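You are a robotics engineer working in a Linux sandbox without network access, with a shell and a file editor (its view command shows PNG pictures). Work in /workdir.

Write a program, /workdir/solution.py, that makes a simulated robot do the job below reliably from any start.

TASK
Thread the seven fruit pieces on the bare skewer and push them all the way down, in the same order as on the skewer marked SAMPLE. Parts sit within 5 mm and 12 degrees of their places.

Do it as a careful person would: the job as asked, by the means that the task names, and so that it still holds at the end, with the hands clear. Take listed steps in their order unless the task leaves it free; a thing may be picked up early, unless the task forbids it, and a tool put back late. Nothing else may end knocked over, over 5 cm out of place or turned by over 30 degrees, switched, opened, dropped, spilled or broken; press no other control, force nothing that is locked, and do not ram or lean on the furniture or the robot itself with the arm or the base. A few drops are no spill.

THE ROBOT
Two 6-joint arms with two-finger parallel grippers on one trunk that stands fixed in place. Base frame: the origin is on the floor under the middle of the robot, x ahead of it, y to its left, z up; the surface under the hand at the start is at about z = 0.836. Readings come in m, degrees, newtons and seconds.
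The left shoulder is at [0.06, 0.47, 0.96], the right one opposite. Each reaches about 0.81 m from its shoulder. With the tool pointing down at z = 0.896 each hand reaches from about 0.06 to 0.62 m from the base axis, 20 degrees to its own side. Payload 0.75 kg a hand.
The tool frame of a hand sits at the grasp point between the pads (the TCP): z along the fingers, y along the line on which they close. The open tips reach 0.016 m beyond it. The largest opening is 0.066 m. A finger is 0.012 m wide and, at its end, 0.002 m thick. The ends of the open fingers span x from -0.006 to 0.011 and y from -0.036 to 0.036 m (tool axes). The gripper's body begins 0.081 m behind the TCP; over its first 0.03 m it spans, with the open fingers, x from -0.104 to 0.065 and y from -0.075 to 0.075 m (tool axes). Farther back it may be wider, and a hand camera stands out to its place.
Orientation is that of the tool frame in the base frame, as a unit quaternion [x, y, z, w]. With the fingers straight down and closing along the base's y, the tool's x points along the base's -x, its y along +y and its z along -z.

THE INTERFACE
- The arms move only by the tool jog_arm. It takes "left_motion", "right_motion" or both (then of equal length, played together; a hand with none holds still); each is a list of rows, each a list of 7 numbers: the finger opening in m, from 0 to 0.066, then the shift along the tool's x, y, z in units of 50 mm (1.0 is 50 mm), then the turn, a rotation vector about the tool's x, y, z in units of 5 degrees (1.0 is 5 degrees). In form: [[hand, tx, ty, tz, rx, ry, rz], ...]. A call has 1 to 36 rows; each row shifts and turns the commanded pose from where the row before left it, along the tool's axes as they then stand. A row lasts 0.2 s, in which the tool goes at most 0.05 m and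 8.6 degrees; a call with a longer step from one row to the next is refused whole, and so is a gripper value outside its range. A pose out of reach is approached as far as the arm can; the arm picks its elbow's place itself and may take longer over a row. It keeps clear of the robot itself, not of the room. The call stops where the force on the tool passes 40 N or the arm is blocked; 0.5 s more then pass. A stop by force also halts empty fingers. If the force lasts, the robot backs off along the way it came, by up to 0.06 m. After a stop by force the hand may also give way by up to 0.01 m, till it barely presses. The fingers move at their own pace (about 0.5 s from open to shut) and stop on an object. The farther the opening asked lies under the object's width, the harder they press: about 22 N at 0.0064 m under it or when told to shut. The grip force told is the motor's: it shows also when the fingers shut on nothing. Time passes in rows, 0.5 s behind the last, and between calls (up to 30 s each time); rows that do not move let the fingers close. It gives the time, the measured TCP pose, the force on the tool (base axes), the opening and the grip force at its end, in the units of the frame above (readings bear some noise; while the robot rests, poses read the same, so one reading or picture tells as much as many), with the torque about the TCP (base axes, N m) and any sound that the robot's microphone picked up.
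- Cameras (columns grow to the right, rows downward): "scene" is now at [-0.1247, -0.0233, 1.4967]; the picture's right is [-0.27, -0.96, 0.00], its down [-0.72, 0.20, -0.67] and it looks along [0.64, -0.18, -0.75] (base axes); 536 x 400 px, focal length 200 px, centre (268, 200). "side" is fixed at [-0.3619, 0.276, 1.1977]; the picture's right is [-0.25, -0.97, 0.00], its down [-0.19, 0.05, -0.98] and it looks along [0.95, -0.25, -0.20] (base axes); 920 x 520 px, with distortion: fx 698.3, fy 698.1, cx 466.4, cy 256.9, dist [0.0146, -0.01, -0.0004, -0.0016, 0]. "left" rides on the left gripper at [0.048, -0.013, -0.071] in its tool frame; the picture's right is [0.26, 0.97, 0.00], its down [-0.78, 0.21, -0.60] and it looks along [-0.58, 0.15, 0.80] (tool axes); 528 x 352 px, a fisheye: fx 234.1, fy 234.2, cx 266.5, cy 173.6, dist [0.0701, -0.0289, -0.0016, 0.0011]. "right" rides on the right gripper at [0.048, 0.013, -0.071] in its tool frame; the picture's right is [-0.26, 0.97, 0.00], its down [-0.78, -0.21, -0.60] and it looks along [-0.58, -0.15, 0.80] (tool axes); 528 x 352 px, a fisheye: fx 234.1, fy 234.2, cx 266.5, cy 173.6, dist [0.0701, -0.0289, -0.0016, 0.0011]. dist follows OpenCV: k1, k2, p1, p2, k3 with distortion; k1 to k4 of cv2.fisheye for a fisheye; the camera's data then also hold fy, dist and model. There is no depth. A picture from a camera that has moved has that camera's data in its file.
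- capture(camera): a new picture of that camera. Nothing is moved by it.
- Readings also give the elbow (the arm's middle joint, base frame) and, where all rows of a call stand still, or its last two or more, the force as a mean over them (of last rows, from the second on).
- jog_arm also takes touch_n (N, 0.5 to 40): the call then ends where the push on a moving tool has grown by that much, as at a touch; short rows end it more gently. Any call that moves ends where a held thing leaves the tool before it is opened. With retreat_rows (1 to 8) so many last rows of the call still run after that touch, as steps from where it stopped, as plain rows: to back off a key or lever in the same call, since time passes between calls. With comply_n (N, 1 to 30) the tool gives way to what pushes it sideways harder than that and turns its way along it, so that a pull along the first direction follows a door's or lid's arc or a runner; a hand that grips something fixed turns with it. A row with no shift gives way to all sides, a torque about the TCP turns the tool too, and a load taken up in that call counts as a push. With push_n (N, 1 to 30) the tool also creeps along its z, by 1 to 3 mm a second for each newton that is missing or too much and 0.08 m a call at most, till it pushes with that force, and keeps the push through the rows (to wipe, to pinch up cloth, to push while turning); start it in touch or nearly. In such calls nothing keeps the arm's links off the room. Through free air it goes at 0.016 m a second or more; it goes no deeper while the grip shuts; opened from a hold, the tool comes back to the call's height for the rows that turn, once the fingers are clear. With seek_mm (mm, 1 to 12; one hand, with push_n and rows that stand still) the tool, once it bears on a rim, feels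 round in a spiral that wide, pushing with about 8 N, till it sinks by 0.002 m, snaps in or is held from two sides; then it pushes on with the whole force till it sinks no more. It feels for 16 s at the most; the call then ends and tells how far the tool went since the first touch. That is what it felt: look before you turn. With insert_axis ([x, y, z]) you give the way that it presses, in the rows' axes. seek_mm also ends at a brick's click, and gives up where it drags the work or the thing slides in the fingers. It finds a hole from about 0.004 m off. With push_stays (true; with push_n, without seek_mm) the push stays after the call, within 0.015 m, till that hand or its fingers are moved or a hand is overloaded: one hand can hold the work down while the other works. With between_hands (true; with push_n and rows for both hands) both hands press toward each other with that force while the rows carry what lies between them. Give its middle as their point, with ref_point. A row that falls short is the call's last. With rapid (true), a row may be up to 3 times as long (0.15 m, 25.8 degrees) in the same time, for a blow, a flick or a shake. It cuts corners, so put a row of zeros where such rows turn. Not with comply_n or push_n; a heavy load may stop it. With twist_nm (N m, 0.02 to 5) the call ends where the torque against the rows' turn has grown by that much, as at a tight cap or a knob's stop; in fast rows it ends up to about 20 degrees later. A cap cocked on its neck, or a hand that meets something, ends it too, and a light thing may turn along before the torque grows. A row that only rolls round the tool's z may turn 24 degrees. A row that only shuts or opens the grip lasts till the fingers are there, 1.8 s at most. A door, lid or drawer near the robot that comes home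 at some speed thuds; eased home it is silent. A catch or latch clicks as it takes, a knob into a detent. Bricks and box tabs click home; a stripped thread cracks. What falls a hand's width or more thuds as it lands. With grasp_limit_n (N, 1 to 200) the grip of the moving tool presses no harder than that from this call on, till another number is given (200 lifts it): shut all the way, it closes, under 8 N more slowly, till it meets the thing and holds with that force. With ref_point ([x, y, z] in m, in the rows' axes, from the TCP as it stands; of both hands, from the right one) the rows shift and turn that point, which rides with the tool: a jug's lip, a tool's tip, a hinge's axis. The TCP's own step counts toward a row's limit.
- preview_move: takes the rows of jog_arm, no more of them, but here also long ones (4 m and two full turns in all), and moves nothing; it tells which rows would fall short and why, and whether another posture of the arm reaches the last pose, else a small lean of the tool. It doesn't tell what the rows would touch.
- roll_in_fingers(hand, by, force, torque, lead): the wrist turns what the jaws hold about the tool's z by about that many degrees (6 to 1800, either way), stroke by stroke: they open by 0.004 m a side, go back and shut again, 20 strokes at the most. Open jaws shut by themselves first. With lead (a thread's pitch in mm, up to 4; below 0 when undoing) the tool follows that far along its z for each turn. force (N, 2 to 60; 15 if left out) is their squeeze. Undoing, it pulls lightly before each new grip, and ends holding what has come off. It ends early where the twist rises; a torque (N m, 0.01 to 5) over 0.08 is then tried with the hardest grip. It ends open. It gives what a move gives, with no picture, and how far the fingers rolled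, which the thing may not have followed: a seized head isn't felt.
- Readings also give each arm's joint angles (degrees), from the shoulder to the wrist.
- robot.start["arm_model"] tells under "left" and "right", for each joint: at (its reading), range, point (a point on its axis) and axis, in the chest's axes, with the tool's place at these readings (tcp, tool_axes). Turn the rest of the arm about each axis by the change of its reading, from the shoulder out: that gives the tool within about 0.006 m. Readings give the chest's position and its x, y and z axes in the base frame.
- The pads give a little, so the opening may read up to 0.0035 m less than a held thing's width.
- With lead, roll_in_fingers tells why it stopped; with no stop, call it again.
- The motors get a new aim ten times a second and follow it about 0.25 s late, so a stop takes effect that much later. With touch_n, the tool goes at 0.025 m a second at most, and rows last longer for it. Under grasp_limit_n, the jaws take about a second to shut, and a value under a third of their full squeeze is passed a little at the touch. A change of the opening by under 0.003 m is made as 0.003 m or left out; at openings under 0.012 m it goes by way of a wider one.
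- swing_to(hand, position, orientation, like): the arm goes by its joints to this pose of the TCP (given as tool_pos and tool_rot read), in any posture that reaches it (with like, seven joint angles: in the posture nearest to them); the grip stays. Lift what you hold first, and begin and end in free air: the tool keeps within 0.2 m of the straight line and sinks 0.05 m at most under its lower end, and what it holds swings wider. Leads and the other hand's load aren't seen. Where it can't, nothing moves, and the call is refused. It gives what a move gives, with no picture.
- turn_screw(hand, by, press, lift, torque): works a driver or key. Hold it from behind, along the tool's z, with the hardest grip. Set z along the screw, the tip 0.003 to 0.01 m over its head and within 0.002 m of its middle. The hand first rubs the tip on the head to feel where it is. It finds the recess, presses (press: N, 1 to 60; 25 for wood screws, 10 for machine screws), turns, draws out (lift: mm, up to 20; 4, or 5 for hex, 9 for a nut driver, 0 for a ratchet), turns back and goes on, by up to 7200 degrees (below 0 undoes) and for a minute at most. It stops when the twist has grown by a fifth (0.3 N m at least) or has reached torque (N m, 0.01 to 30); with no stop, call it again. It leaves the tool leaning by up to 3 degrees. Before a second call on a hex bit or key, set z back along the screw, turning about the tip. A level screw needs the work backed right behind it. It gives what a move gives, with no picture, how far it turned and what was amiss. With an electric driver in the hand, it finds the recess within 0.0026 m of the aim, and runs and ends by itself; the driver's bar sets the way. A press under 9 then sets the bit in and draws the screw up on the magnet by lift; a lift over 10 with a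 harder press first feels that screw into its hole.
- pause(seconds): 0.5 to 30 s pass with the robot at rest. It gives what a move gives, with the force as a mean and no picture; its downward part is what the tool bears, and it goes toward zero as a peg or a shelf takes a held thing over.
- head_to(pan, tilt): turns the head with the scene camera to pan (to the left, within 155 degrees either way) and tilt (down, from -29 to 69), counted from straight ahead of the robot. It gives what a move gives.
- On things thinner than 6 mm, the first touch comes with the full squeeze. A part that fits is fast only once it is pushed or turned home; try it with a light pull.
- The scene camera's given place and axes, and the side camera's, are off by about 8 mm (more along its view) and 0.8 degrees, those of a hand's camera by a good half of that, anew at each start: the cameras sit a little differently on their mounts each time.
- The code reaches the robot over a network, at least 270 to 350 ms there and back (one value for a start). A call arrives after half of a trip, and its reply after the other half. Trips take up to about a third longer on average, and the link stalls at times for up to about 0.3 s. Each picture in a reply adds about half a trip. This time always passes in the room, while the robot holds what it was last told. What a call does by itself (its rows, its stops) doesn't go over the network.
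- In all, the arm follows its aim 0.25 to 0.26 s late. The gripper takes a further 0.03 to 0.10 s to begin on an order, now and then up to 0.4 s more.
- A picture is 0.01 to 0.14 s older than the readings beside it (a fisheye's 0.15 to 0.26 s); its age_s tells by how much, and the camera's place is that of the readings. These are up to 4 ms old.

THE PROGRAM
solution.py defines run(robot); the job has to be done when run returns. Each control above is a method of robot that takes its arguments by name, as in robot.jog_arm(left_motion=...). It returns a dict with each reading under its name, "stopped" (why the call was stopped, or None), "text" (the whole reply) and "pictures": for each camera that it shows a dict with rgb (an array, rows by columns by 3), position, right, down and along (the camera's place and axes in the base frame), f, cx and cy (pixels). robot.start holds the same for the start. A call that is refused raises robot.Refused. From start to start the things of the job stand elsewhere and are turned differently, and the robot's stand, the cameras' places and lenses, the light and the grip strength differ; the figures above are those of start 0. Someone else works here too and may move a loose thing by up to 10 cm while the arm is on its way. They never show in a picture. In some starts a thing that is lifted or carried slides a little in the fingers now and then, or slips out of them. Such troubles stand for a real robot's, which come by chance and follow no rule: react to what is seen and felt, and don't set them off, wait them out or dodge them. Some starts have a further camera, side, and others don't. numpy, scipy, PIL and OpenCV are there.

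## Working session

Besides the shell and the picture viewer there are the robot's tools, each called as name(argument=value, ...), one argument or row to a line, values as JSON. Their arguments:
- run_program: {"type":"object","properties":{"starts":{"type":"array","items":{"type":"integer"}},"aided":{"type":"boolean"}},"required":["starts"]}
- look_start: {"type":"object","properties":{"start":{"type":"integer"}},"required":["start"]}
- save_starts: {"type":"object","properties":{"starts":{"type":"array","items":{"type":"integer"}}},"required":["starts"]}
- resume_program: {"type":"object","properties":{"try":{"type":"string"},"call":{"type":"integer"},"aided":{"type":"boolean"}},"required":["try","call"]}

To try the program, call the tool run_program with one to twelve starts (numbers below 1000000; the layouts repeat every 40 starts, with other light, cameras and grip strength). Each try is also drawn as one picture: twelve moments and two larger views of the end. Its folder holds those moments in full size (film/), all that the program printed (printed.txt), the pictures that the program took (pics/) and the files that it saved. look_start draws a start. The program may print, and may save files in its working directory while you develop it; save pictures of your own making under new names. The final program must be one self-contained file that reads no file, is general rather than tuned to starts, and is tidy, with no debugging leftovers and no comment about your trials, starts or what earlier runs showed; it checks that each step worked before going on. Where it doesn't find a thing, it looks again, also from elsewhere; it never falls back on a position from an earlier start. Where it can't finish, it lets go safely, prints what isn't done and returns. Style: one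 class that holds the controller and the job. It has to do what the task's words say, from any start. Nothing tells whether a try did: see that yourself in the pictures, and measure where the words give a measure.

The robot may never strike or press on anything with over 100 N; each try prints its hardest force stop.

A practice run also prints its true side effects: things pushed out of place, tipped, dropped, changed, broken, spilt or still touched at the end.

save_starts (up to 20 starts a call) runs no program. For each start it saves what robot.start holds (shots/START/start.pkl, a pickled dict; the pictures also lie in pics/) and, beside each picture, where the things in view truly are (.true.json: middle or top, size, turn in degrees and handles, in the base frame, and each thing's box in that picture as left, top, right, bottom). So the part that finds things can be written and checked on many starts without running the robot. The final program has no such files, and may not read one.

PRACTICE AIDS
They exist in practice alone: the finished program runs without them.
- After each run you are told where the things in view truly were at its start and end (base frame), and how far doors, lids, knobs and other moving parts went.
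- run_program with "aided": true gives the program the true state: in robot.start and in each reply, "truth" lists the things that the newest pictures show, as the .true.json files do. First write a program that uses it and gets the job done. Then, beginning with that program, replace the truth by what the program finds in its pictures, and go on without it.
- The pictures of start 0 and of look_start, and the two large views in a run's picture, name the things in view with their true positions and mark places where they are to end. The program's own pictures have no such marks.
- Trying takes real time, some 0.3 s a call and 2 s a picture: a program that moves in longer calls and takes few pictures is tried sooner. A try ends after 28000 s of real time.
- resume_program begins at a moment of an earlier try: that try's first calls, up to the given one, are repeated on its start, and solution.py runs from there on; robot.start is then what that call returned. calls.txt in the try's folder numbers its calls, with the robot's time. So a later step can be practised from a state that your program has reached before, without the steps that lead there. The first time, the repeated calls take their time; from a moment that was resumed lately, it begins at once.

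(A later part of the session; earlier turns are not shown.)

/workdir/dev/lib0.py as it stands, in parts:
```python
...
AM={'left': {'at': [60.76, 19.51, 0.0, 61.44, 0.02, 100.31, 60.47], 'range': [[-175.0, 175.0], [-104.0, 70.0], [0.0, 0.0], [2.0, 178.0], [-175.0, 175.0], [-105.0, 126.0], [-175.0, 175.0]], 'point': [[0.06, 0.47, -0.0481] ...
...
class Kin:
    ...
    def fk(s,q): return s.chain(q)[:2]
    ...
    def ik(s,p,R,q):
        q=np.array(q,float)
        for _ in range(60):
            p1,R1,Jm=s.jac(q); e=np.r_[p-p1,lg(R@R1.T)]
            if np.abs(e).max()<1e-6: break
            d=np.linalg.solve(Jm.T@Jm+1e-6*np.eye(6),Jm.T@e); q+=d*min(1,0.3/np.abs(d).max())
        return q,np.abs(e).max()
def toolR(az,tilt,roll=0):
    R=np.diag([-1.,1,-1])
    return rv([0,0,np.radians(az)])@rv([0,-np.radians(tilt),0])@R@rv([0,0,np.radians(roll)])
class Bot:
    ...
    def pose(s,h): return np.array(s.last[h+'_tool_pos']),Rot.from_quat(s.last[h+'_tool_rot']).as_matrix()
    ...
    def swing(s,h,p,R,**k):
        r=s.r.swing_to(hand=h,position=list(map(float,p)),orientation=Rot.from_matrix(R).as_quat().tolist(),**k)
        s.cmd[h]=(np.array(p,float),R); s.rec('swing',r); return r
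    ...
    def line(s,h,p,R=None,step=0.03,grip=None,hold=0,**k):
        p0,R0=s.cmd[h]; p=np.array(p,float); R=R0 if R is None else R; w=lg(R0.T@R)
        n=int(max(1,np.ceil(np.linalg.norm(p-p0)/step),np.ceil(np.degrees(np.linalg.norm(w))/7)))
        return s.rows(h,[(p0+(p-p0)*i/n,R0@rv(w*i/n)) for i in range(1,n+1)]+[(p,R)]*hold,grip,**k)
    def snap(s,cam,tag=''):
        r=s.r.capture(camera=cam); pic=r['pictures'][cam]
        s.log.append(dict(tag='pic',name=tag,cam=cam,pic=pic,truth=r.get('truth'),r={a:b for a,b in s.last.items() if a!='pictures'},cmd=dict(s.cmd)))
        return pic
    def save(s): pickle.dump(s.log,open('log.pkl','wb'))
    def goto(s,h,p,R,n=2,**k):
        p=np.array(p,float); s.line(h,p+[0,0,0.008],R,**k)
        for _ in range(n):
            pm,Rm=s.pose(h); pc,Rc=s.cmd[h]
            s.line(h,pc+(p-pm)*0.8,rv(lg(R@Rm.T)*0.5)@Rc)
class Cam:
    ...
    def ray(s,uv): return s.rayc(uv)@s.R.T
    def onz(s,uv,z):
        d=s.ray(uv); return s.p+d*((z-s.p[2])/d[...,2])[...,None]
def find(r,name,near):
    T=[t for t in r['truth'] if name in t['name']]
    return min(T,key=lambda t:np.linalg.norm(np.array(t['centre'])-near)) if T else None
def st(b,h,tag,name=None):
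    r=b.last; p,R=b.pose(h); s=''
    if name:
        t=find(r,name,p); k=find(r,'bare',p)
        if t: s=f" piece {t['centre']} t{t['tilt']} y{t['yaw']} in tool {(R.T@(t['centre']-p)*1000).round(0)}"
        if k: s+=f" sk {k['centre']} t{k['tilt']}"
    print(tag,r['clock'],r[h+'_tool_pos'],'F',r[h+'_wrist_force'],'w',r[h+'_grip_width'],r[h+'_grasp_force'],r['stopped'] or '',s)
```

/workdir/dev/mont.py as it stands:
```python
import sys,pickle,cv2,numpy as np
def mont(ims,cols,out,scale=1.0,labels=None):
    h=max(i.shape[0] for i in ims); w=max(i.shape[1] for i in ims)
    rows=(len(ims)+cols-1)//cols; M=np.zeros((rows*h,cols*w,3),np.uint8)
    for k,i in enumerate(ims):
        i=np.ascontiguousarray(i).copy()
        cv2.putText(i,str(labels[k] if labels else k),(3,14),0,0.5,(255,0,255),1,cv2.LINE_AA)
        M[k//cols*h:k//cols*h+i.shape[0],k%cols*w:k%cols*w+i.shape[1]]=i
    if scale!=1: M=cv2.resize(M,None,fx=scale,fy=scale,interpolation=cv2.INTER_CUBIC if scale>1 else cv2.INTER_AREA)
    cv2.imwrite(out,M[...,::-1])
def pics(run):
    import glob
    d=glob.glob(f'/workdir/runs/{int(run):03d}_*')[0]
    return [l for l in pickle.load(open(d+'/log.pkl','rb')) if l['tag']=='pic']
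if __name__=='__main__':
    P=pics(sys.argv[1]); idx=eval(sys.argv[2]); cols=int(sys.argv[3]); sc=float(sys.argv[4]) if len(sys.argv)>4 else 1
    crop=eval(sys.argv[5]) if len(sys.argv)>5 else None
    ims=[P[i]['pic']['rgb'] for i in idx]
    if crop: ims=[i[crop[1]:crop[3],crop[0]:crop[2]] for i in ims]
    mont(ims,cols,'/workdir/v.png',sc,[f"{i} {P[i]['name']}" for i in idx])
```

View /workdir/v.png

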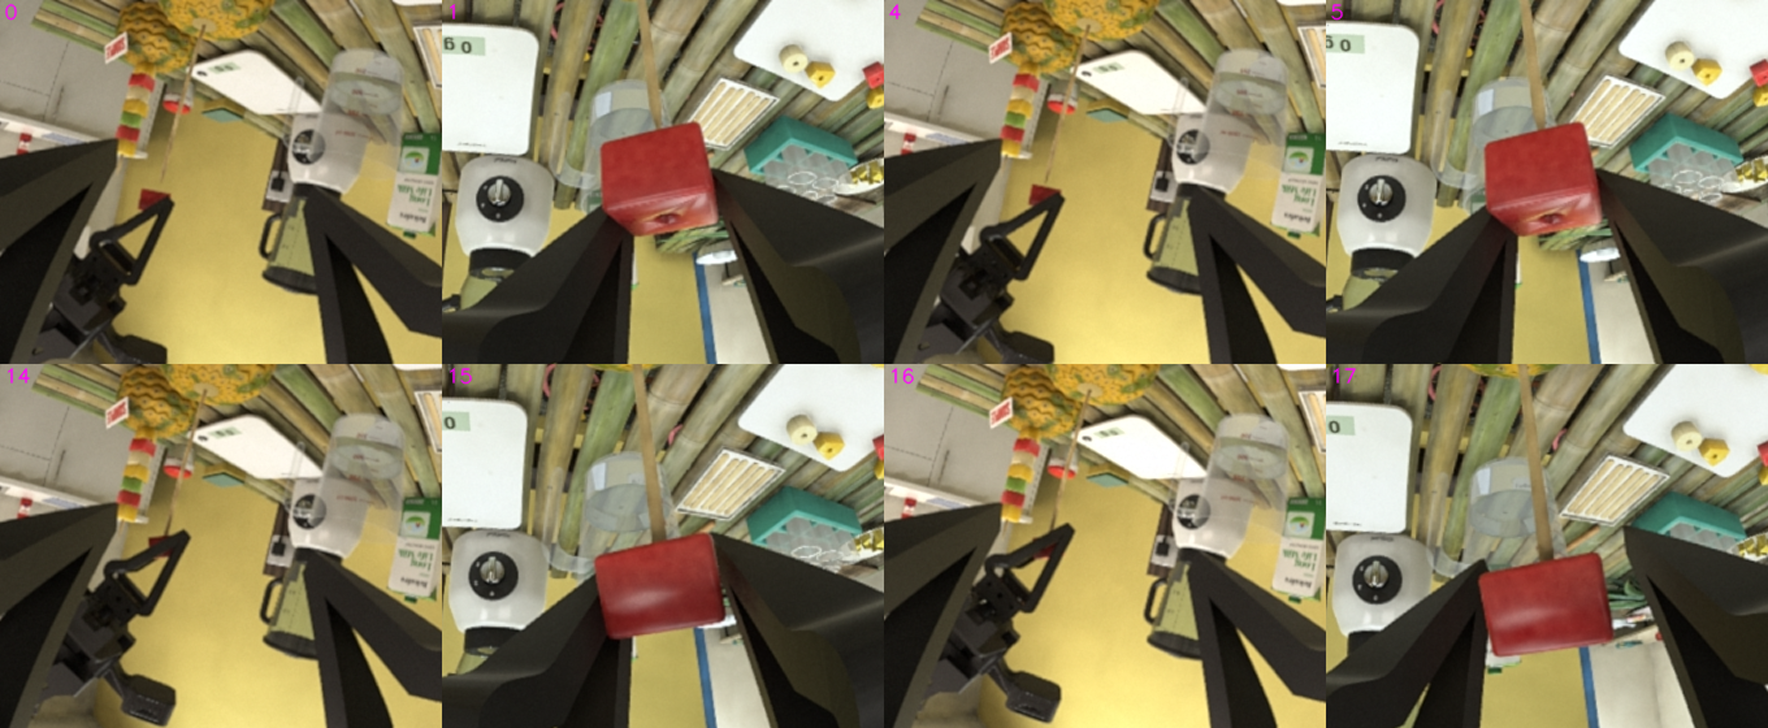

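```bash
cd /workdir/dev; cat > e5.py <<'E'
def run(robot):
    b=Bot(robot); h='right'
    b.cmd[h]=(b.pose(h)[0]+[0,0,0.003],b.pose(h)[1]); b.grip[h]=0.045
    try:
        R=b.pose(h)[1]; P=np.array(find(b.last,'water',b.pose(h)[0])['centre'])
        b.line(h,b.cmd[h][0]+[0,0,0.01]); b.goto(h,P-R@[0.005,0,0.010],R); st(b,h,'al','water'); b.snap('left');b.snap(h)
        b.line(h,b.cmd[h][0],grip=0,hold=6,grasp_limit_n=8); st(b,h,'shut','water');b.snap('left');b.snap(h)
        for i in range(12):
            b.line(h,b.cmd[h][0]-[0,0,0.006],step=0.003); st(b,h,'dn','water')
            if i%3==2: b.snap('left');b.snap(h)
        b.line(h,b.cmd[h][0],grip=0.045,hold=3); st(b,h,'open','water');b.snap('left');b.snap(h)
        b.line(h,b.cmd[h][0],hold=8); st(b,h,'open','water'); b.snap('side')
    finally: b.save()
E
cat lib0.py e5.py > ../solution.py
```

```text
(no output)
```

resume_program(
  try="runs/009_start0",
  call=64,
  aided=true,
)

```text
start 0: the program ran to its end; ended at 118 s after 34 calls; force stops 0; side effects: none; picture: runs/010_start0/film.png
truly, at the start (base frame, m): pineapple half with the bare skewer middle [0.48, -0.226, 0.955], turned 108.0 degrees; pineapple wedge middle [0.527, 0.177, 0.85], turned 52.0 degrees; watermelon cube middle [0.446, 0.051, 0.858], turned 103.0 degrees; banana slice middle [0.54, -0.009, 0.858], turned -104.0 degrees; pineapple wedge middle [0.541, 0.04, 0.858], turned 95.0 degrees; honeydew cube middle [0.41, 0.161, 0.85], turned -174.0 degrees; watermelon cube middle [0.498, 0.118, 0.858], turned 68.0 degrees; pineapple wedge middle [0.419, -0.017, 0.858], turned 20.0 degrees; sample fruit skewer middle [0.505, -0.38, 0.955], turned -90.0 degrees; small white fruit board middle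 [0.48, 0.025, 0.844], turned -90.0 degrees; kitchen scale tare button middle [0.624, -0.415, 0.859], slid to -0.0 (shut 0.0, open 0.002); measuring jug middle [0.695, -0.165, 0.913], turned -110.0 degrees; ice lolly mould middle [0.667, 0.105, 0.888], turned -90.0 degrees; ice lolly mould middle [0.667, 0.165, 0.888], turned -90.0 degrees; lolly stick middle [0.674, -0.052, 0.844], turned -89.0 degrees; kitchen scale middle [0.71, -0.36, 0.849], turned -90.0 degrees
truly, at the end (base frame, m): pineapple half with the bare skewer middle [0.48, -0.226, 0.955], turned 108.0 degrees; pineapple wedge middle [0.527, 0.177, 0.85], turned 52.0 degrees; watermelon cube middle [0.48, -0.226, 1.027], turned 125.0 degrees; banana slice middle [0.54, -0.009, 0.858], turned -104.0 degrees; pineapple wedge middle [0.541, 0.04, 0.858], turned 95.0 degrees; honeydew cube middle [0.41, 0.161, 0.85], turned -174.0 degrees; watermelon cube middle [0.498, 0.118, 0.858], turned 68.0 degrees; pineapple wedge middle [0.419, -0.017, 0.858], turned 20.0 degrees; sample fruit skewer middle [0.505, -0.38, 0.955], turned -90.0 degrees; measuring jug middle [0.695, -0.165, 0.913], turned -110.0 degrees; small white fruit board middle [0.48, 0.025, 0.844], turned -90.0 degrees; kitchen scale tare button middle [0.624, -0.415, 0.859], slid to -0.0 (shut 0.0, open 0.002); lolly stick middle [0.674, -0.052, 0.844], turned -89.0 degrees; kitchen scale middle [0.71, -0.36, 0.849], turned -90.0 degrees; lolly stick middle [0.677, -0.037, 0.844], turned -91.0 degrees; lolly stick middle [0.674, -0.023, 0.844], turned -89.0 degrees
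truly, parts that move: kitchen scale tare button slides from 0 (shut) to 2 (open) mm: -0 at the start, -0 to -0 on the way, -0 at the end
al 81.5 [0.4791, -0.225, 1.0773] F [3.4, 1.5, 0.6] w 0.0452 0.0   piece [0.481, -0.225, 1.067] t21 y127.0 in tool [ 5. -1.  9.] sk [0.48, -0.226, 0.955] t0
shut 86.3 [0.4788, -0.2262, 1.0777] F [1.8, 1.9, 0.7] w 0.0256 6.6   piece [0.481, -0.225, 1.067] t20 y127.0 in tool [ 4. -0. 10.] sk [0.48, -0.226, 0.955] t0
dn 89.1 [0.4791, -0.2261, 1.0774] F [1.6, 1.0, 3.7] w 0.0256 5.8   piece [0.481, -0.225, 1.067] t20 y127.0 in tool [ 4. -0. 10.] sk [0.48, -0.226, 0.955] t0
dn 91.1 [0.4792, -0.2265, 1.0769] F [1.0, 0.7, 5.0] w 0.026 7.0   piece [0.482, -0.225, 1.067] t18 y126.0 in tool [ 3. -0. 10.] sk [0.48, -0.226, 0.955] t0
dn 92.6 [0.4797, -0.2259, 1.0753] F [0.7, 1.7, 8.9] w 0.026 6.4   piece [0.482, -0.225, 1.066] t17 y126.0 in tool [ 4. -1.  9.] sk [0.48, -0.226, 0.955] t0
dn 95.4 [0.4799, -0.2262, 1.0718] F [1.7, 1.0, 8.7] w 0.026 7.4   piece [0.481, -0.225, 1.065] t14 y126.0 in tool [3. 0. 6.] sk [0.48, -0.226, 0.955] t0
dn 96.9 [0.4799, -0.2265, 1.0667] F [1.7, 0.2, 7.1] w 0.026 6.8   piece [0.481, -0.225, 1.062] t12 y126.0 in tool [2. 1. 5.] sk [0.48, -0.226, 0.955] t0
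dn 98.5 [0.4799, -0.2264, 1.0599] F [-1.2, -0.5, 7.3] w 0.0256 6.8   piece [0.481, -0.226, 1.057] t9 y126.0 in tool [ 1. -0.  3.] sk [0.48, -0.226, 0.955] t0
dn 101.0 [0.4799, -0.2267, 1.0545] F [1.6, 0.7, 7.3] w 0.026 7.0   piece [0.48, -0.226, 1.052] t7 y127.0 in tool [1. 1. 2.] sk [0.48, -0.226, 0.955] t0
dn 102.5 [0.4797, -0.2266, 1.0498] F [1.9, 1.5, 7.0] w 0.0256 6.8   piece [0.48, -0.226, 1.049] t6 y126.0 in tool [0. 0. 1.] sk [0.48, -0.226, 0.955] t0
dn 104.0 [0.4796, -0.2269, 1.0427] F [0.5, 1.5, 6.2] w 0.0256 6.1   piece [0.48, -0.226, 1.044] t6 y126.0 in tool [-1.  1. -1.] sk [0.48, -0.226, 0.955] t0
dn 106.5 [0.4798, -0.2269, 1.0343] F [-0.1, -1.4, 5.8] w 0.0256 6.4   piece [0.48, -0.226, 1.036] t6 y126.0 in tool [-2.  1. -1.] sk [0.48, -0.226, 0.955] t0
dn 108.0 [0.4802, -0.2271, 1.0269] F [-1.3, -1.7, 4.9] w 0.024 6.2   piece [0.48, -0.226, 1.031] t6 y125.0 in tool [-3.  1. -3.] sk [0.48, -0.226, 0.955] t0
dn 109.9 [0.4803, -0.2272, 1.0223] F [0.4, -0.2, 6.0] w 0.024 6.8   piece [0.48, -0.226, 1.028] t6 y126.0 in tool [-4.  1. -4.] sk [0.48, -0.226, 0.955] t0
open 112.8 [0.4786, -0.228, 1.0149] F [-0.4, -0.5, 1.0] w 0.0452 0.0   piece [0.48, -0.226, 1.027] t6 y125.0 in tool [-9.  1. -8.] sk [0.48, -0.226, 0.955] t0
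open 116.6 [0.4784, -0.2284, 1.0141] F [0.5, 0.1, 1.3] w 0.0452 0.1   piece [0.48, -0.226, 1.027] t6 y125.0 in tool [-10.   1.  -9.] sk [0.48, -0.226, 0.955] t0
```

```bash
cd /workdir/dev; python3 mont.py 10 "[2,3,4,5,10,11,12,13]" 4 1.3 "(100,0,440,280)"; tail -3 ../runs/010*/calls.txt
```

```text
96 113.8 s capture
97 116.6 s jog_arm
98 117.1 s capture
```

View /workdir/v.png

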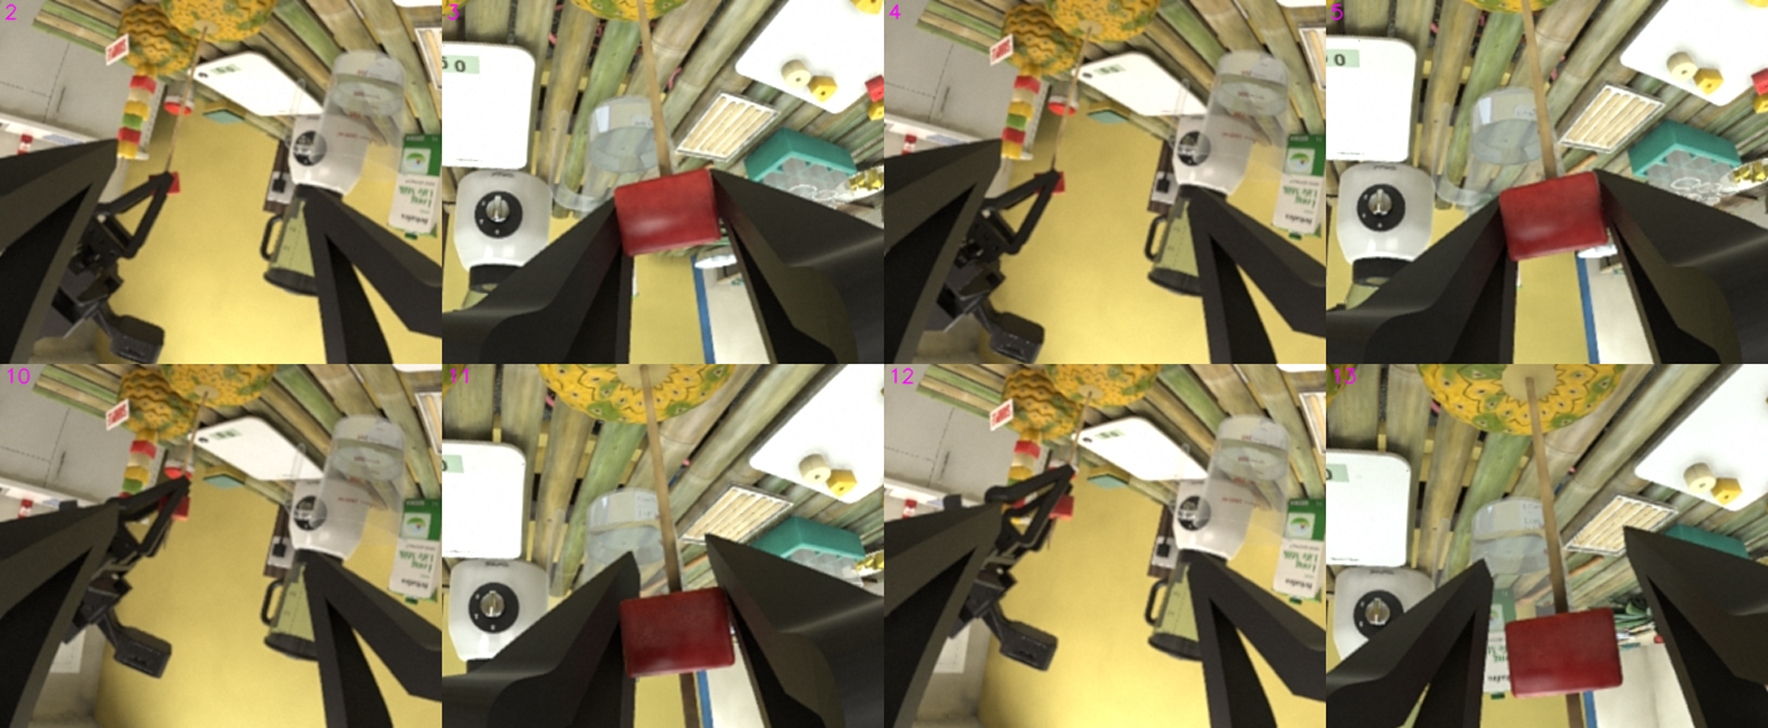

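```bash
cd /workdir/dev; cat > e6.py <<'E'
def run(robot):
    b=Bot(robot); h='right'
    b.cmd[h]=(b.pose(h)[0]+[0,0,0.003],b.pose(h)[1]); b.grip[h]=0.045
    try:
        R=toolR(35,62); P=np.array(find(b.last,'water',b.pose(h)[0])['centre'])
        b.line(h,b.cmd[h][0]+[0,0,0.03]); b.goto(h,P+[0,0,0.028]-R@[0.003,0,0.008],R); st(b,h,'al','water'); b.snap('left');b.snap(h)
        b.line(h,b.cmd[h][0],grip=0.013,hold=3); st(b,h,'shut','water');b.snap('left');b.snap(h)
        for i in range(15):
            b.line(h,b.cmd[h][0]-[0,0,0.01],step=0.004); st(b,h,'dn','water')
            if i%3==2: b.snap('left');b.snap(h)
        b.snap('side')
        b.line(h,b.cmd[h][0]+[0,0,0.03],grip=0.045,hold=3); st(b,h,'open','water');b.snap('left');b.snap(h)
    finally: b.save()
E
cat lib0.py e6.py > ../solution.py
```

```text
(no output)
```

resume_program(
  try="runs/010_start0",
  call=97,
  aided=true,
)

```text
start 0: the program ran to its end; ended at 160 s after 38 calls; force stops 0; side effects: none; picture: runs/011_start0/film.png
truly, at the start (base frame, m): pineapple half with the bare skewer middle [0.48, -0.226, 0.955], turned 108.0 degrees; pineapple wedge middle [0.527, 0.177, 0.85], turned 52.0 degrees; watermelon cube middle [0.446, 0.051, 0.858], turned 103.0 degrees; banana slice middle [0.54, -0.009, 0.858], turned -104.0 degrees; pineapple wedge middle [0.541, 0.04, 0.858], turned 95.0 degrees; honeydew cube middle [0.41, 0.161, 0.85], turned -174.0 degrees; watermelon cube middle [0.498, 0.118, 0.858], turned 68.0 degrees; pineapple wedge middle [0.419, -0.017, 0.858], turned 20.0 degrees; sample fruit skewer middle [0.505, -0.38, 0.955], turned -90.0 degrees; small white fruit board middle [0.48, 0.025, 0.844], turned -90.0 degrees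; kitchen scale tare button middle [0.624, -0.415, 0.859], slid to -0.0 (shut 0.0, open 0.002); measuring jug middle [0.695, -0.165, 0.913], turned -110.0 degrees; ice lolly mould middle [0.667, 0.105, 0.888], turned -90.0 degrees; ice lolly mould middle [0.667, 0.165, 0.888], turned -90.0 degrees; lolly stick middle [0.674, -0.052, 0.844], turned -89.0 degrees; kitchen scale middle [0.71, -0.36, 0.849], turned -90.0 degrees
truly, at the end (base frame, m): pineapple half with the bare skewer middle [0.48, -0.226, 0.955], turned 108.0 degrees; pineapple wedge middle [0.527, 0.177, 0.85], turned 52.0 degrees; watermelon cube middle [0.48, -0.226, 0.915], turned 118.0 degrees; banana slice middle [0.54, -0.009, 0.858], turned -104.0 degrees; pineapple wedge middle [0.541, 0.04, 0.858], turned 95.0 degrees; honeydew cube middle [0.41, 0.161, 0.85], turned -174.0 degrees; watermelon cube middle [0.498, 0.118, 0.858], turned 68.0 degrees; pineapple wedge middle [0.419, -0.017, 0.858], turned 20.0 degrees; sample fruit skewer middle [0.505, -0.38, 0.955], turned -90.0 degrees; measuring jug middle [0.695, -0.165, 0.913], turned -110.0 degrees; small white fruit board middle [0.48, 0.025, 0.844], turned -90.0 degrees; lolly stick middle [0.674, -0.052, 0.844], turned -89.0 degrees; kitchen scale middle [0.71, -0.36, 0.849], turned -90.0 degrees; lolly stick middle [0.677, -0.037, 0.844], turned -91.0 degrees; lolly stick middle [0.674, -0.023, 0.844], turned -89.0 degrees; small dish middle [0.675, -0.015, 0.845], turned -90.0 degrees
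truly, parts that move: kitchen scale tare button slides from 0 (shut) to 2 (open) mm: -0 at the start, -0 to -0 on the way, -0 at the end
 t0
dn 129.7 [0.4758, -0.2331, 1.0588] F [1.3, -0.5, 0.5] w 0.0124 0.5   piece [0.48, -0.226, 1.027] t5 y128.0 in tool [25.  4. 21.] sk [0.48, -0.226, 0.955] t0
dn 131.2 [0.4765, -0.2333, 1.0555] F [0.8, -1.1, 4.9] w 0.0124 0.8   piece [0.48, -0.226, 1.027] t6 y129.0 in tool [22.  4. 19.] sk [0.48, -0.226, 0.955] t0
dn 132.7 [0.4766, -0.2339, 1.0482] F [1.3, 0.4, 5.3] w 0.0124 0.7   piece [0.48, -0.226, 1.021] t6 y127.0 in tool [21.  5. 18.] sk [0.48, -0.226, 0.955] t0
dn 135.4 [0.4776, -0.2336, 1.0375] F [0.3, 0.5, 5.0] w 0.012 0.8   piece [0.48, -0.226, 1.012] t5 y121.0 in tool [20.  5. 17.] sk [0.48, -0.226, 0.955] t0
dn 136.9 [0.4773, -0.2337, 1.0296] F [0.9, -0.2, 6.0] w 0.0124 1.4   piece [0.48, -0.226, 1.005] t5 y119.0 in tool [19.  5. 17.] sk [0.48, -0.226, 0.955] t0
dn 138.4 [0.477, -0.2337, 1.0188] F [1.4, 0.4, 5.6] w 0.012 0.1   piece [0.48, -0.226, 0.995] t5 y118.0 in tool [18.  5. 17.] sk [0.48, -0.226, 0.955] t0
dn 141.0 [0.4778, -0.2332, 1.0094] F [0.8, 1.5, 6.1] w 0.012 0.4   piece [0.48, -0.226, 0.986] t6 y111.0 in tool [19.  5. 15.] sk [0.48, -0.226, 0.955] t0
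dn 142.6 [0.4777, -0.233, 0.999] F [0.3, -1.8, 6.6] w 0.0124 0.2   piece [0.48, -0.226, 0.976] t6 y112.0 in tool [18.  4. 15.] sk [0.48, -0.226, 0.955] t0
dn 144.1 [0.4776, -0.233, 0.9895] F [-0.1, -0.6, 6.7] w 0.012 0.4   piece [0.48, -0.226, 0.967] t6 y111.0 in tool [18.  4. 15.] sk [0.48, -0.226, 0.955] t0
dn 146.7 [0.4781, -0.233, 0.9795] F [1.4, -0.5, 7.3] w 0.012 0.1   piece [0.48, -0.226, 0.957] t6 y111.0 in tool [18.  5. 15.] sk [0.48, -0.226, 0.955] t0
dn 148.2 [0.478, -0.2325, 0.9685] F [0.6, -0.4, 6.7] w 0.0124 0.1   piece [0.48, -0.226, 0.946] t6 y113.0 in tool [18.  4. 14.] sk [0.48, -0.226, 0.955] t0
dn 149.7 [0.4781, -0.2324, 0.9585] F [0.0, 0.1, 6.6] w 0.0124 0.5   piece [0.48, -0.226, 0.936] t6 y113.0 in tool [18.  4. 14.] sk [0.48, -0.226, 0.955] t0
dn 152.2 [0.4778, -0.2325, 0.9492] F [0.1, 0.0, 6.7] w 0.012 0.7   piece [0.48, -0.226, 0.927] t6 y115.0 in tool [18.  4. 15.] sk [0.48, -0.226, 0.955] t0
dn 153.7 [0.4781, -0.2325, 0.9384] F [0.2, -0.5, 6.5] w 0.012 0.3   piece [0.48, -0.226, 0.916] t6 y114.0 in tool [18.  4. 14.] sk [0.48, -0.226, 0.955] t0
dn 155.1 [0.481, -0.2315, 0.9363] F [1.7, 0.1, 10.5] w 0.0124 0.4   piece [0.48, -0.226, 0.915] t6 y113.0 in tool [18.  5. 11.] sk [0.48, -0.226, 0.955] t0
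open 158.8 [0.4711, -0.2358, 0.9349] F [0.0, -0.5, -2.2] w 0.0452 0.0   piece [0.48, -0.226, 0.915] t5 y118.0 in tool [11.  3. 21.] sk [0.48, -0.226, 0.955] t0
```

```bash
cd /workdir/dev; python3 mont.py 11 "[2,3,6,7,12,13,15,16]" 4 1.3 "(100,0,440,280)"; tail -3 ../runs/011*/calls.txt
```

```text
133 158.8 s jog_arm
134 159.2 s capture
135 159.7 s capture
```

View /workdir/v.png

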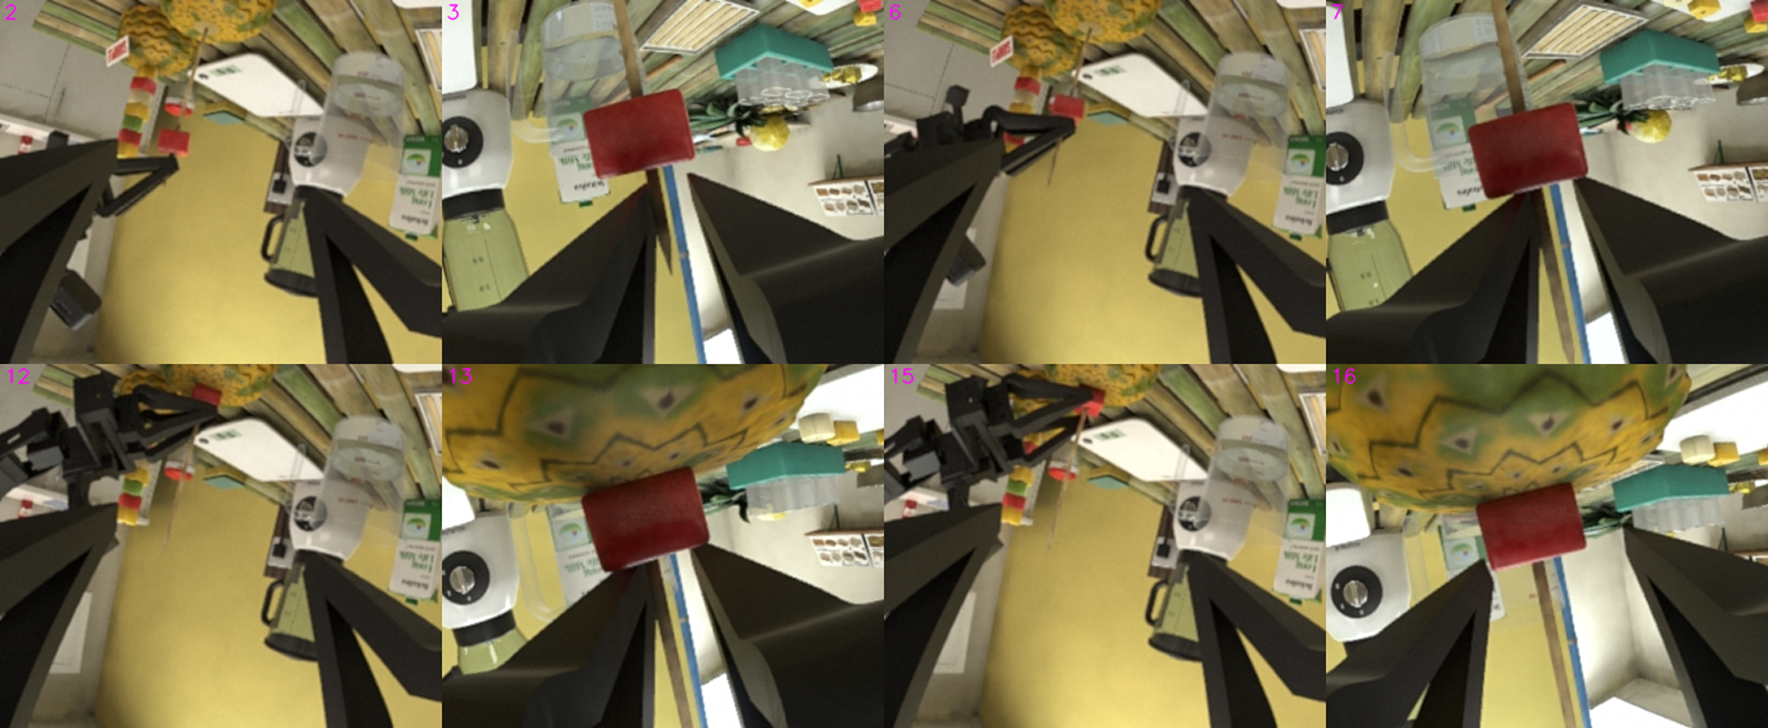

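```bash
cd /workdir/dev; python3 - <<'E'
from mont import *
import json
rows={k:[] for k in ('banana','honey','pineapple wedge','water')}
for i in range(40):
    for cam in ('left','right'):
        im=cv2.imread(f'../shots/{i}/pics/000_{cam}.png')[...,::-1]
        seen=set()
        for t in json.load(open(f'../shots/{i}/pics/000_{cam}.true.json'))['things']:
            for k in rows:
                if k in t['name'] and k not in seen:
                    l,tp,r,b=t['box']; cx,cy=(l+r)//2,(tp+b)//2
                    if 60<cx<470 and 24<cy<320 and im[cy-5:cy+5,cx-5:cx+5].mean()>70:
                        rows[k].append(im[cy-24:cy+24,cx-24:cx+24]); seen.add(k)
ims=rows['banana'][:48]+rows['honey'][:32]+rows['pineapple wedge'][:32]
print({k:len(v) for k,v in rows.items()})
mont(ims,16,'/workdir/v.png',2.3,[' ']*200)
E
```

```text
Traceback (most recent call last):
  File "<stdin>", line 11, in <module>
KeyError: 'box'
```

View /workdir/v.png

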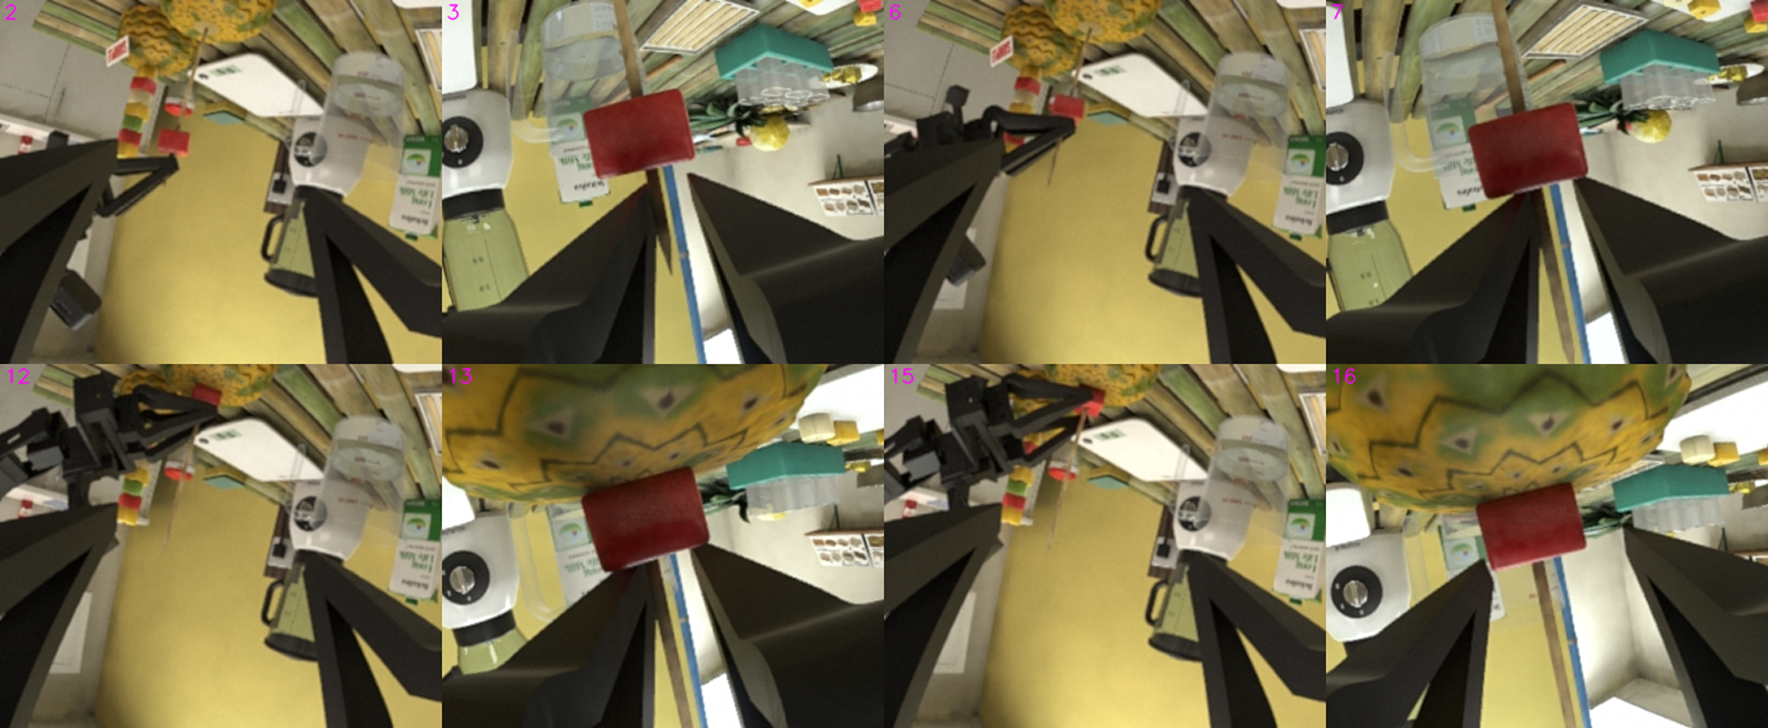

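```bash
cd /workdir/dev; rm ../v.png; python3 - <<'E'
from mont import *
import json
rows={k:[] for k in ('banana','honey','pineapple wedge','water')}
for i in range(40):
    for cam in ('left','right'):
        im=cv2.imread(f'../shots/{i}/pics/000_{cam}.png')[...,::-1]
        seen=set()
        for t in json.load(open(f'../shots/{i}/pics/000_{cam}.true.json'))['things']:
            for k in rows:
                if k in t['name'] and k not in seen and 'box' in t:
                    l,tp,r,b=t['box']; cx,cy=(l+r)//2,(tp+b)//2
                    if 60<cx<470 and 24<cy<320 and im[cy-5:cy+5,cx-5:cx+5].mean()>70:
                        rows[k].append(im[cy-24:cy+24,cx-24:cx+24]); seen.add(k)
ims=rows['banana'][:48]+rows['honey'][:32]+rows['pineapple wedge'][:32]
print({k:len(v) for k,v in rows.items()})
mont(ims,16,'/workdir/v.png',2.3,[' ']*200)
E
```

```text
{'banana': 50, 'honey': 54, 'pineapple wedge': 75, 'water': 64}
```

View /workdir/v.png

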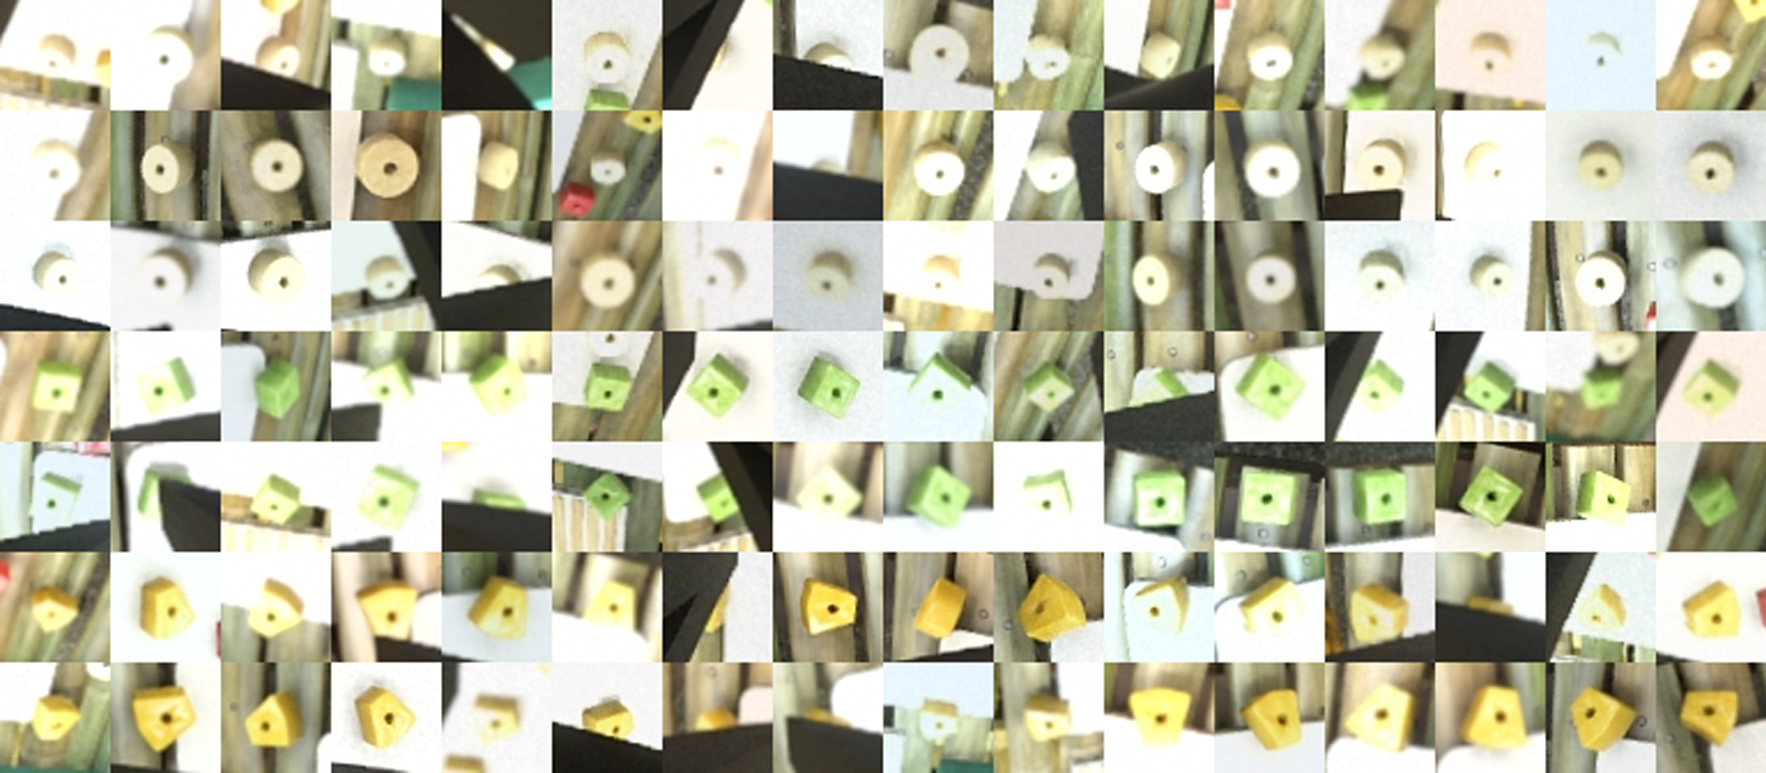

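```bash
cd /workdir/dev; cat > e7.py <<'E'
def run(robot):
    b=Bot(robot); h='right'; K=b.kin[h]; rng=np.random.default_rng(0)
    def go(qs,tag,q):
        b.rows(h,[K.fk(x) for x in qs]); b.log[-1].update(qc=q,qm=b.q(h),seq=tag)
    try:
        b.line('left',[0.25,0.35,1.1])
        p,R=np.array([0.40,-0.13,1.13]),toolR(42,35)
        b.swing(h,p,R); q0,e=K.ik(p,R,b.q(h)); S=np.radians([1,-1,-1,1,-1,1.])
        for a in np.arange(-1,2.01,0.1): go([q0+a*S],'A',q0+a*S)
        for tag in 'BCDEF':
            for i in range(10):
                q=q0+np.radians(rng.uniform(-0.7,0.7,6))
                if tag=='B': qs=[q+S*[0.6,1.2,1.2,0.9,0.9,0.9]*a for a in (1,1,-.8,-.8,.6,.6,-.4,-.4,.2,.2,0)]
                if tag=='C': qs=[q-S*a for a in (2,2,2,1.6,1.2,0.9,0.6,0.3,0)]
                if tag=='D': qs=[q-S*a for a in (2,2,2,0)]
                if tag=='E': qs=[q-S*a*[1.2,1.8,1.8,1.2,1.2,1.2] for a in (1,1,1,0.5,0)]
                if tag=='F': qs=[q+S*[0.5,1.0,1.0,0.8,0.8,0.8]*a*(-1)**j for j,a in enumerate(np.linspace(1.3,0,14))]
                go(qs,tag,q)
                if tag=='D' and i<6: b.snap(h)
        for i in range(8):
            q=q0+np.radians(2)*(np.eye(6)[[0,3,4,5][i//2]])*(-1)**i
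            go([q,q,q,q0],'G',q0); b.snap(h)
    finally: b.save()
E
cat lib0.py e7.py > ../solution.py
```

```text
(no output)
```

run_program(
  starts=[5],
)

```text
start 5: the program crashed; ended at 69 s after 45 calls; force stops 0; side effects: none; picture: runs/012_start5/film.png
truly, at the start (base frame, m): pineapple half with the bare skewer middle [0.44, -0.13, 0.955], turned -90.0 degrees; pineapple wedge middle [0.325, -0.025, 0.852], turned 137.0 degrees; watermelon cube middle [0.402, 0.211, 0.85], turned 95.0 degrees; banana slice middle [0.439, -0.007, 0.858], turned 122.0 degrees; pineapple wedge middle [0.346, -0.123, 0.85], turned 80.0 degrees; honeydew cube middle [0.377, 0.047, 0.858], turned 149.0 degrees; watermelon cube middle [0.46, 0.168, 0.858], turned -6.0 degrees; pineapple wedge middle [0.317, 0.184, 0.85], turned -141.0 degrees; sample fruit skewer middle [0.418, -0.334, 0.955], turned -93.0 degrees; small white fruit board middle [0.43, 0.075, 0.844], turned -90.0 degrees; measuring jug middle [0.645, -0.115, 0.913], turned -110.0 degrees; kitchen scale tare button middle [0.574, -0.365, 0.859], slid to -0.0 (shut 0.0, open 0.002); ice lolly mould middle [0.617, 0.155, 0.888], turned -90.0 degrees; lolly stick middle [0.624, -0.002, 0.844], turned -89.0 degrees; ice lolly mould middle [0.617, 0.215, 0.888], turned -90.0 degrees; lolly stick middle [0.627, 0.013, 0.844], turned -91.0 degrees
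truly, at the end (base frame, m): pineapple half with the bare skewer middle [0.44, -0.13, 0.955], turned -90.0 degrees; pineapple wedge middle [0.325, -0.025, 0.852], turned 137.0 degrees; watermelon cube middle [0.402, 0.211, 0.85], turned 95.0 degrees; banana slice middle [0.439, -0.007, 0.858], turned 122.0 degrees; pineapple wedge middle [0.346, -0.123, 0.85], turned 80.0 degrees; honeydew cube middle [0.377, 0.047, 0.858], turned 149.0 degrees; watermelon cube middle [0.46, 0.168, 0.858], turned -6.0 degrees; pineapple wedge middle [0.317, 0.184, 0.85], turned -141.0 degrees; sample fruit skewer middle [0.418, -0.334, 0.955], turned -93.0 degrees; measuring jug middle [0.645, -0.115, 0.913], turned -110.0 degrees; small white fruit board middle [0.43, 0.075, 0.844], turned -90.0 degrees; lolly stick middle [0.624, -0.002, 0.844], turned -89.0 degrees; lolly stick middle [0.627, 0.013, 0.844], turned -91.0 degrees; lolly stick middle [0.624, 0.027, 0.844], turned -89.0 degrees; kitchen scale tare button middle [0.574, -0.365, 0.859], slid to -0.0 (shut 0.0, open 0.002); small dish middle [0.625, 0.035, 0.845], turned -90.0 degrees
truly, parts that move: kitchen scale tare button slides from 0 (shut) to 2 (open) mm: -0 at the start, -0 to -0 on the way, -0 at the end
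Traceback (most recent call last):
  File "solution.py", line 122, in run
    go(qs,tag,q)
    ~~^^^^^^^^^^
  File "solution.py", line 108, in go
    b.rows(h,[K.fk(x) for x in qs]); b.log[-1].update(qc=q,qm=b.q(h),seq=tag)
    ~~~~~~^^^^^^^^^^^^^^^^^^^^^^^^^
  File "solution.py", line 55, in rows
    r=s.r.jog_arm(**{h+'_motion':np.array(rows).tolist()},**k); s.cmd[h]=(p0,R0); s.rec(tag,r); return r
Refused: row 1 steps farther than a row can; nothing moved
```

```bash
cd /workdir/dev; python3 - <<'E'
import pickle,glob
from lib0 import *
np.set_printoptions(precision=2,suppress=True,linewidth=200)
L=pickle.load(open(glob.glob('../runs/012*/log.pkl')[0],'rb'))
K=Kin(AM['right'])
A=np.array([np.degrees(l['qm']) for l in L if l.get('seq')=='A']); 
for j in range(6): print(j,(A[:,j]-A[0,j]).round(2))
for t in 'BCDEF':
    E=np.array([np.degrees(l['qc']-l['qm']) for l in L if l.get('seq')==t]); P=np.array([(K.fk(l['qc'])[0]-l['r']['right_tool_pos'])*1e3 for l in L if l.get('seq')==t])
    print(t,E.mean(0),E.std(0),P.std(0))
# backlash: image shift vs reading
P=[l for l in L if l['tag']=='pic']
def g(l): return cv2.cvtColor(l['pic']['rgb'],cv2.COLOR_RGB2GRAY)
c0=Cam(P[0]['pic']); pts=cv2.goodFeaturesToTrack(g(P[0]),300,0.02,6,mask=(cv2.erode((g(P[0])>70).astype(np.uint8),np.ones((13,13)))))
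X=c0.onz(pts[:,0],0.85); ok=(np.linalg.norm(X-c0.p,axis=1)<0.55)&(c0.ray(pts[:,0])[:,2]<0)&(X[:,0]<0.6); pts=pts[ok];X=X[ok]; print(len(X))
for l in P[1:]:
    c=Cam(l['pic']); n,s,_=cv2.calcOpticalFlowPyrLK(g(P[0]),g(l),pts,None,winSize=(11,11))
    a=c.ray(n[:,0]); bb=X-c.p; bb/=np.linalg.norm(bb,axis=1)[:,None]; w=np.ones(len(a))
    for _ in range(5):
        r,_=Rot.align_vectors(bb,a,w); e=np.linalg.norm(r.apply(a)-bb,axis=1); w=1/(1+(e/0.002)**2)
    print(np.degrees(r.as_rotvec()),np.median(e)*234)
E
```

```text
0 [ 0.   -0.02  0.    0.    0.01  0.05  0.27  0.26  0.33  0.6   0.61  0.64  0.93  0.93  0.94  1.07  1.17  1.32  1.33  1.46  1.59  1.71  1.81  1.82  2.    2.13  2.14  2.23  2.4   2.52  2.62]
1 [ 0.   -0.01 -0.01 -0.01 -0.   -0.01 -0.01 -0.   -0.06 -0.08 -0.07 -0.1  -0.38 -0.4  -0.51 -0.5  -0.69 -0.8  -0.94 -1.   -1.07 -1.22 -1.42 -1.46 -1.58 -1.74 -1.78 -1.87 -1.91 -1.97 -1.96]
2 [ 0.   -0.02  0.   -0.02 -0.1  -0.18 -0.39 -0.42 -0.38 -0.53 -0.61 -1.01 -1.11 -1.1  -1.1  -1.2  -1.22 -1.31 -1.32 -1.47 -1.78 -1.79 -1.79 -1.78 -1.93 -1.93 -2.1  -2.17 -2.41 -2.49 -2.7 ]
3 [ 0.   -0.06 -0.07 -0.07  0.16  0.33  0.24  0.62  0.65  0.53  1.04  1.02  0.82  0.92  1.33  1.33  1.33  1.55  1.61  1.93  1.91  1.82  2.13  2.12  2.12  2.42  2.44  2.75  2.72  2.75  2.77]
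4 [ 0.    0.28  0.32  0.39  0.31  0.31  0.24 -0.32 -0.4  -0.22 -0.42 -0.12 -0.61 -0.68 -0.99 -0.9  -1.02 -1.11 -1.32 -1.38 -1.28 -1.58 -1.99 -1.89 -2.03 -2.2  -2.1  -2.19 -2.09 -2.19 -2.23]
5 [ 0.    0.02 -0.01 -0.01  0.12  0.21  0.52  0.52  0.51  0.91  0.81  0.8   1.19  1.19  1.19  1.19  1.39  1.41  1.58  1.59  1.6   1.92  1.99  1.99  2.31  2.39  2.39  2.4   2.4   2.63  2.83]
B [-0.04 -0.88 -0.59 -0.12 -0.06 -0.  ] [0.07 0.12 0.16 0.16 0.17 0.14] [0.61 0.46 1.11]
C [ 0.24 -1.41 -1.37  0.25 -0.09  0.4 ] [0. 0. 0. 0. 0. 0.] [0. 0. 0.]
D nan nan nan
E nan nan nan
F nan nan nan<stdin>:10: RuntimeWarning: Mean of empty slice.
numpy/_core/_methods.py:144: RuntimeWarning: invalid value encountered in scalar divide
  ret = ret.dtype.type(ret / rcount)
numpy/_core/_methods.py:222: RuntimeWarning: Degrees of freedom <= 0 for slice
  ret = _var(a, axis=axis, dtype=dtype, out=out, ddof=ddof,
numpy/_core/_methods.py:180: RuntimeWarning: invalid value encountered in divide
  arrmean = um.true_divide(arrmean, div, out=arrmean,
numpy/_core/_methods.py:214: RuntimeWarning: invalid value encountered in scalar divide
  ret = ret.dtype.type(ret / rcount)
Traceback (most recent call last):
  File "<stdin>", line 14, in <module>
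IndexError: list index out of range
```

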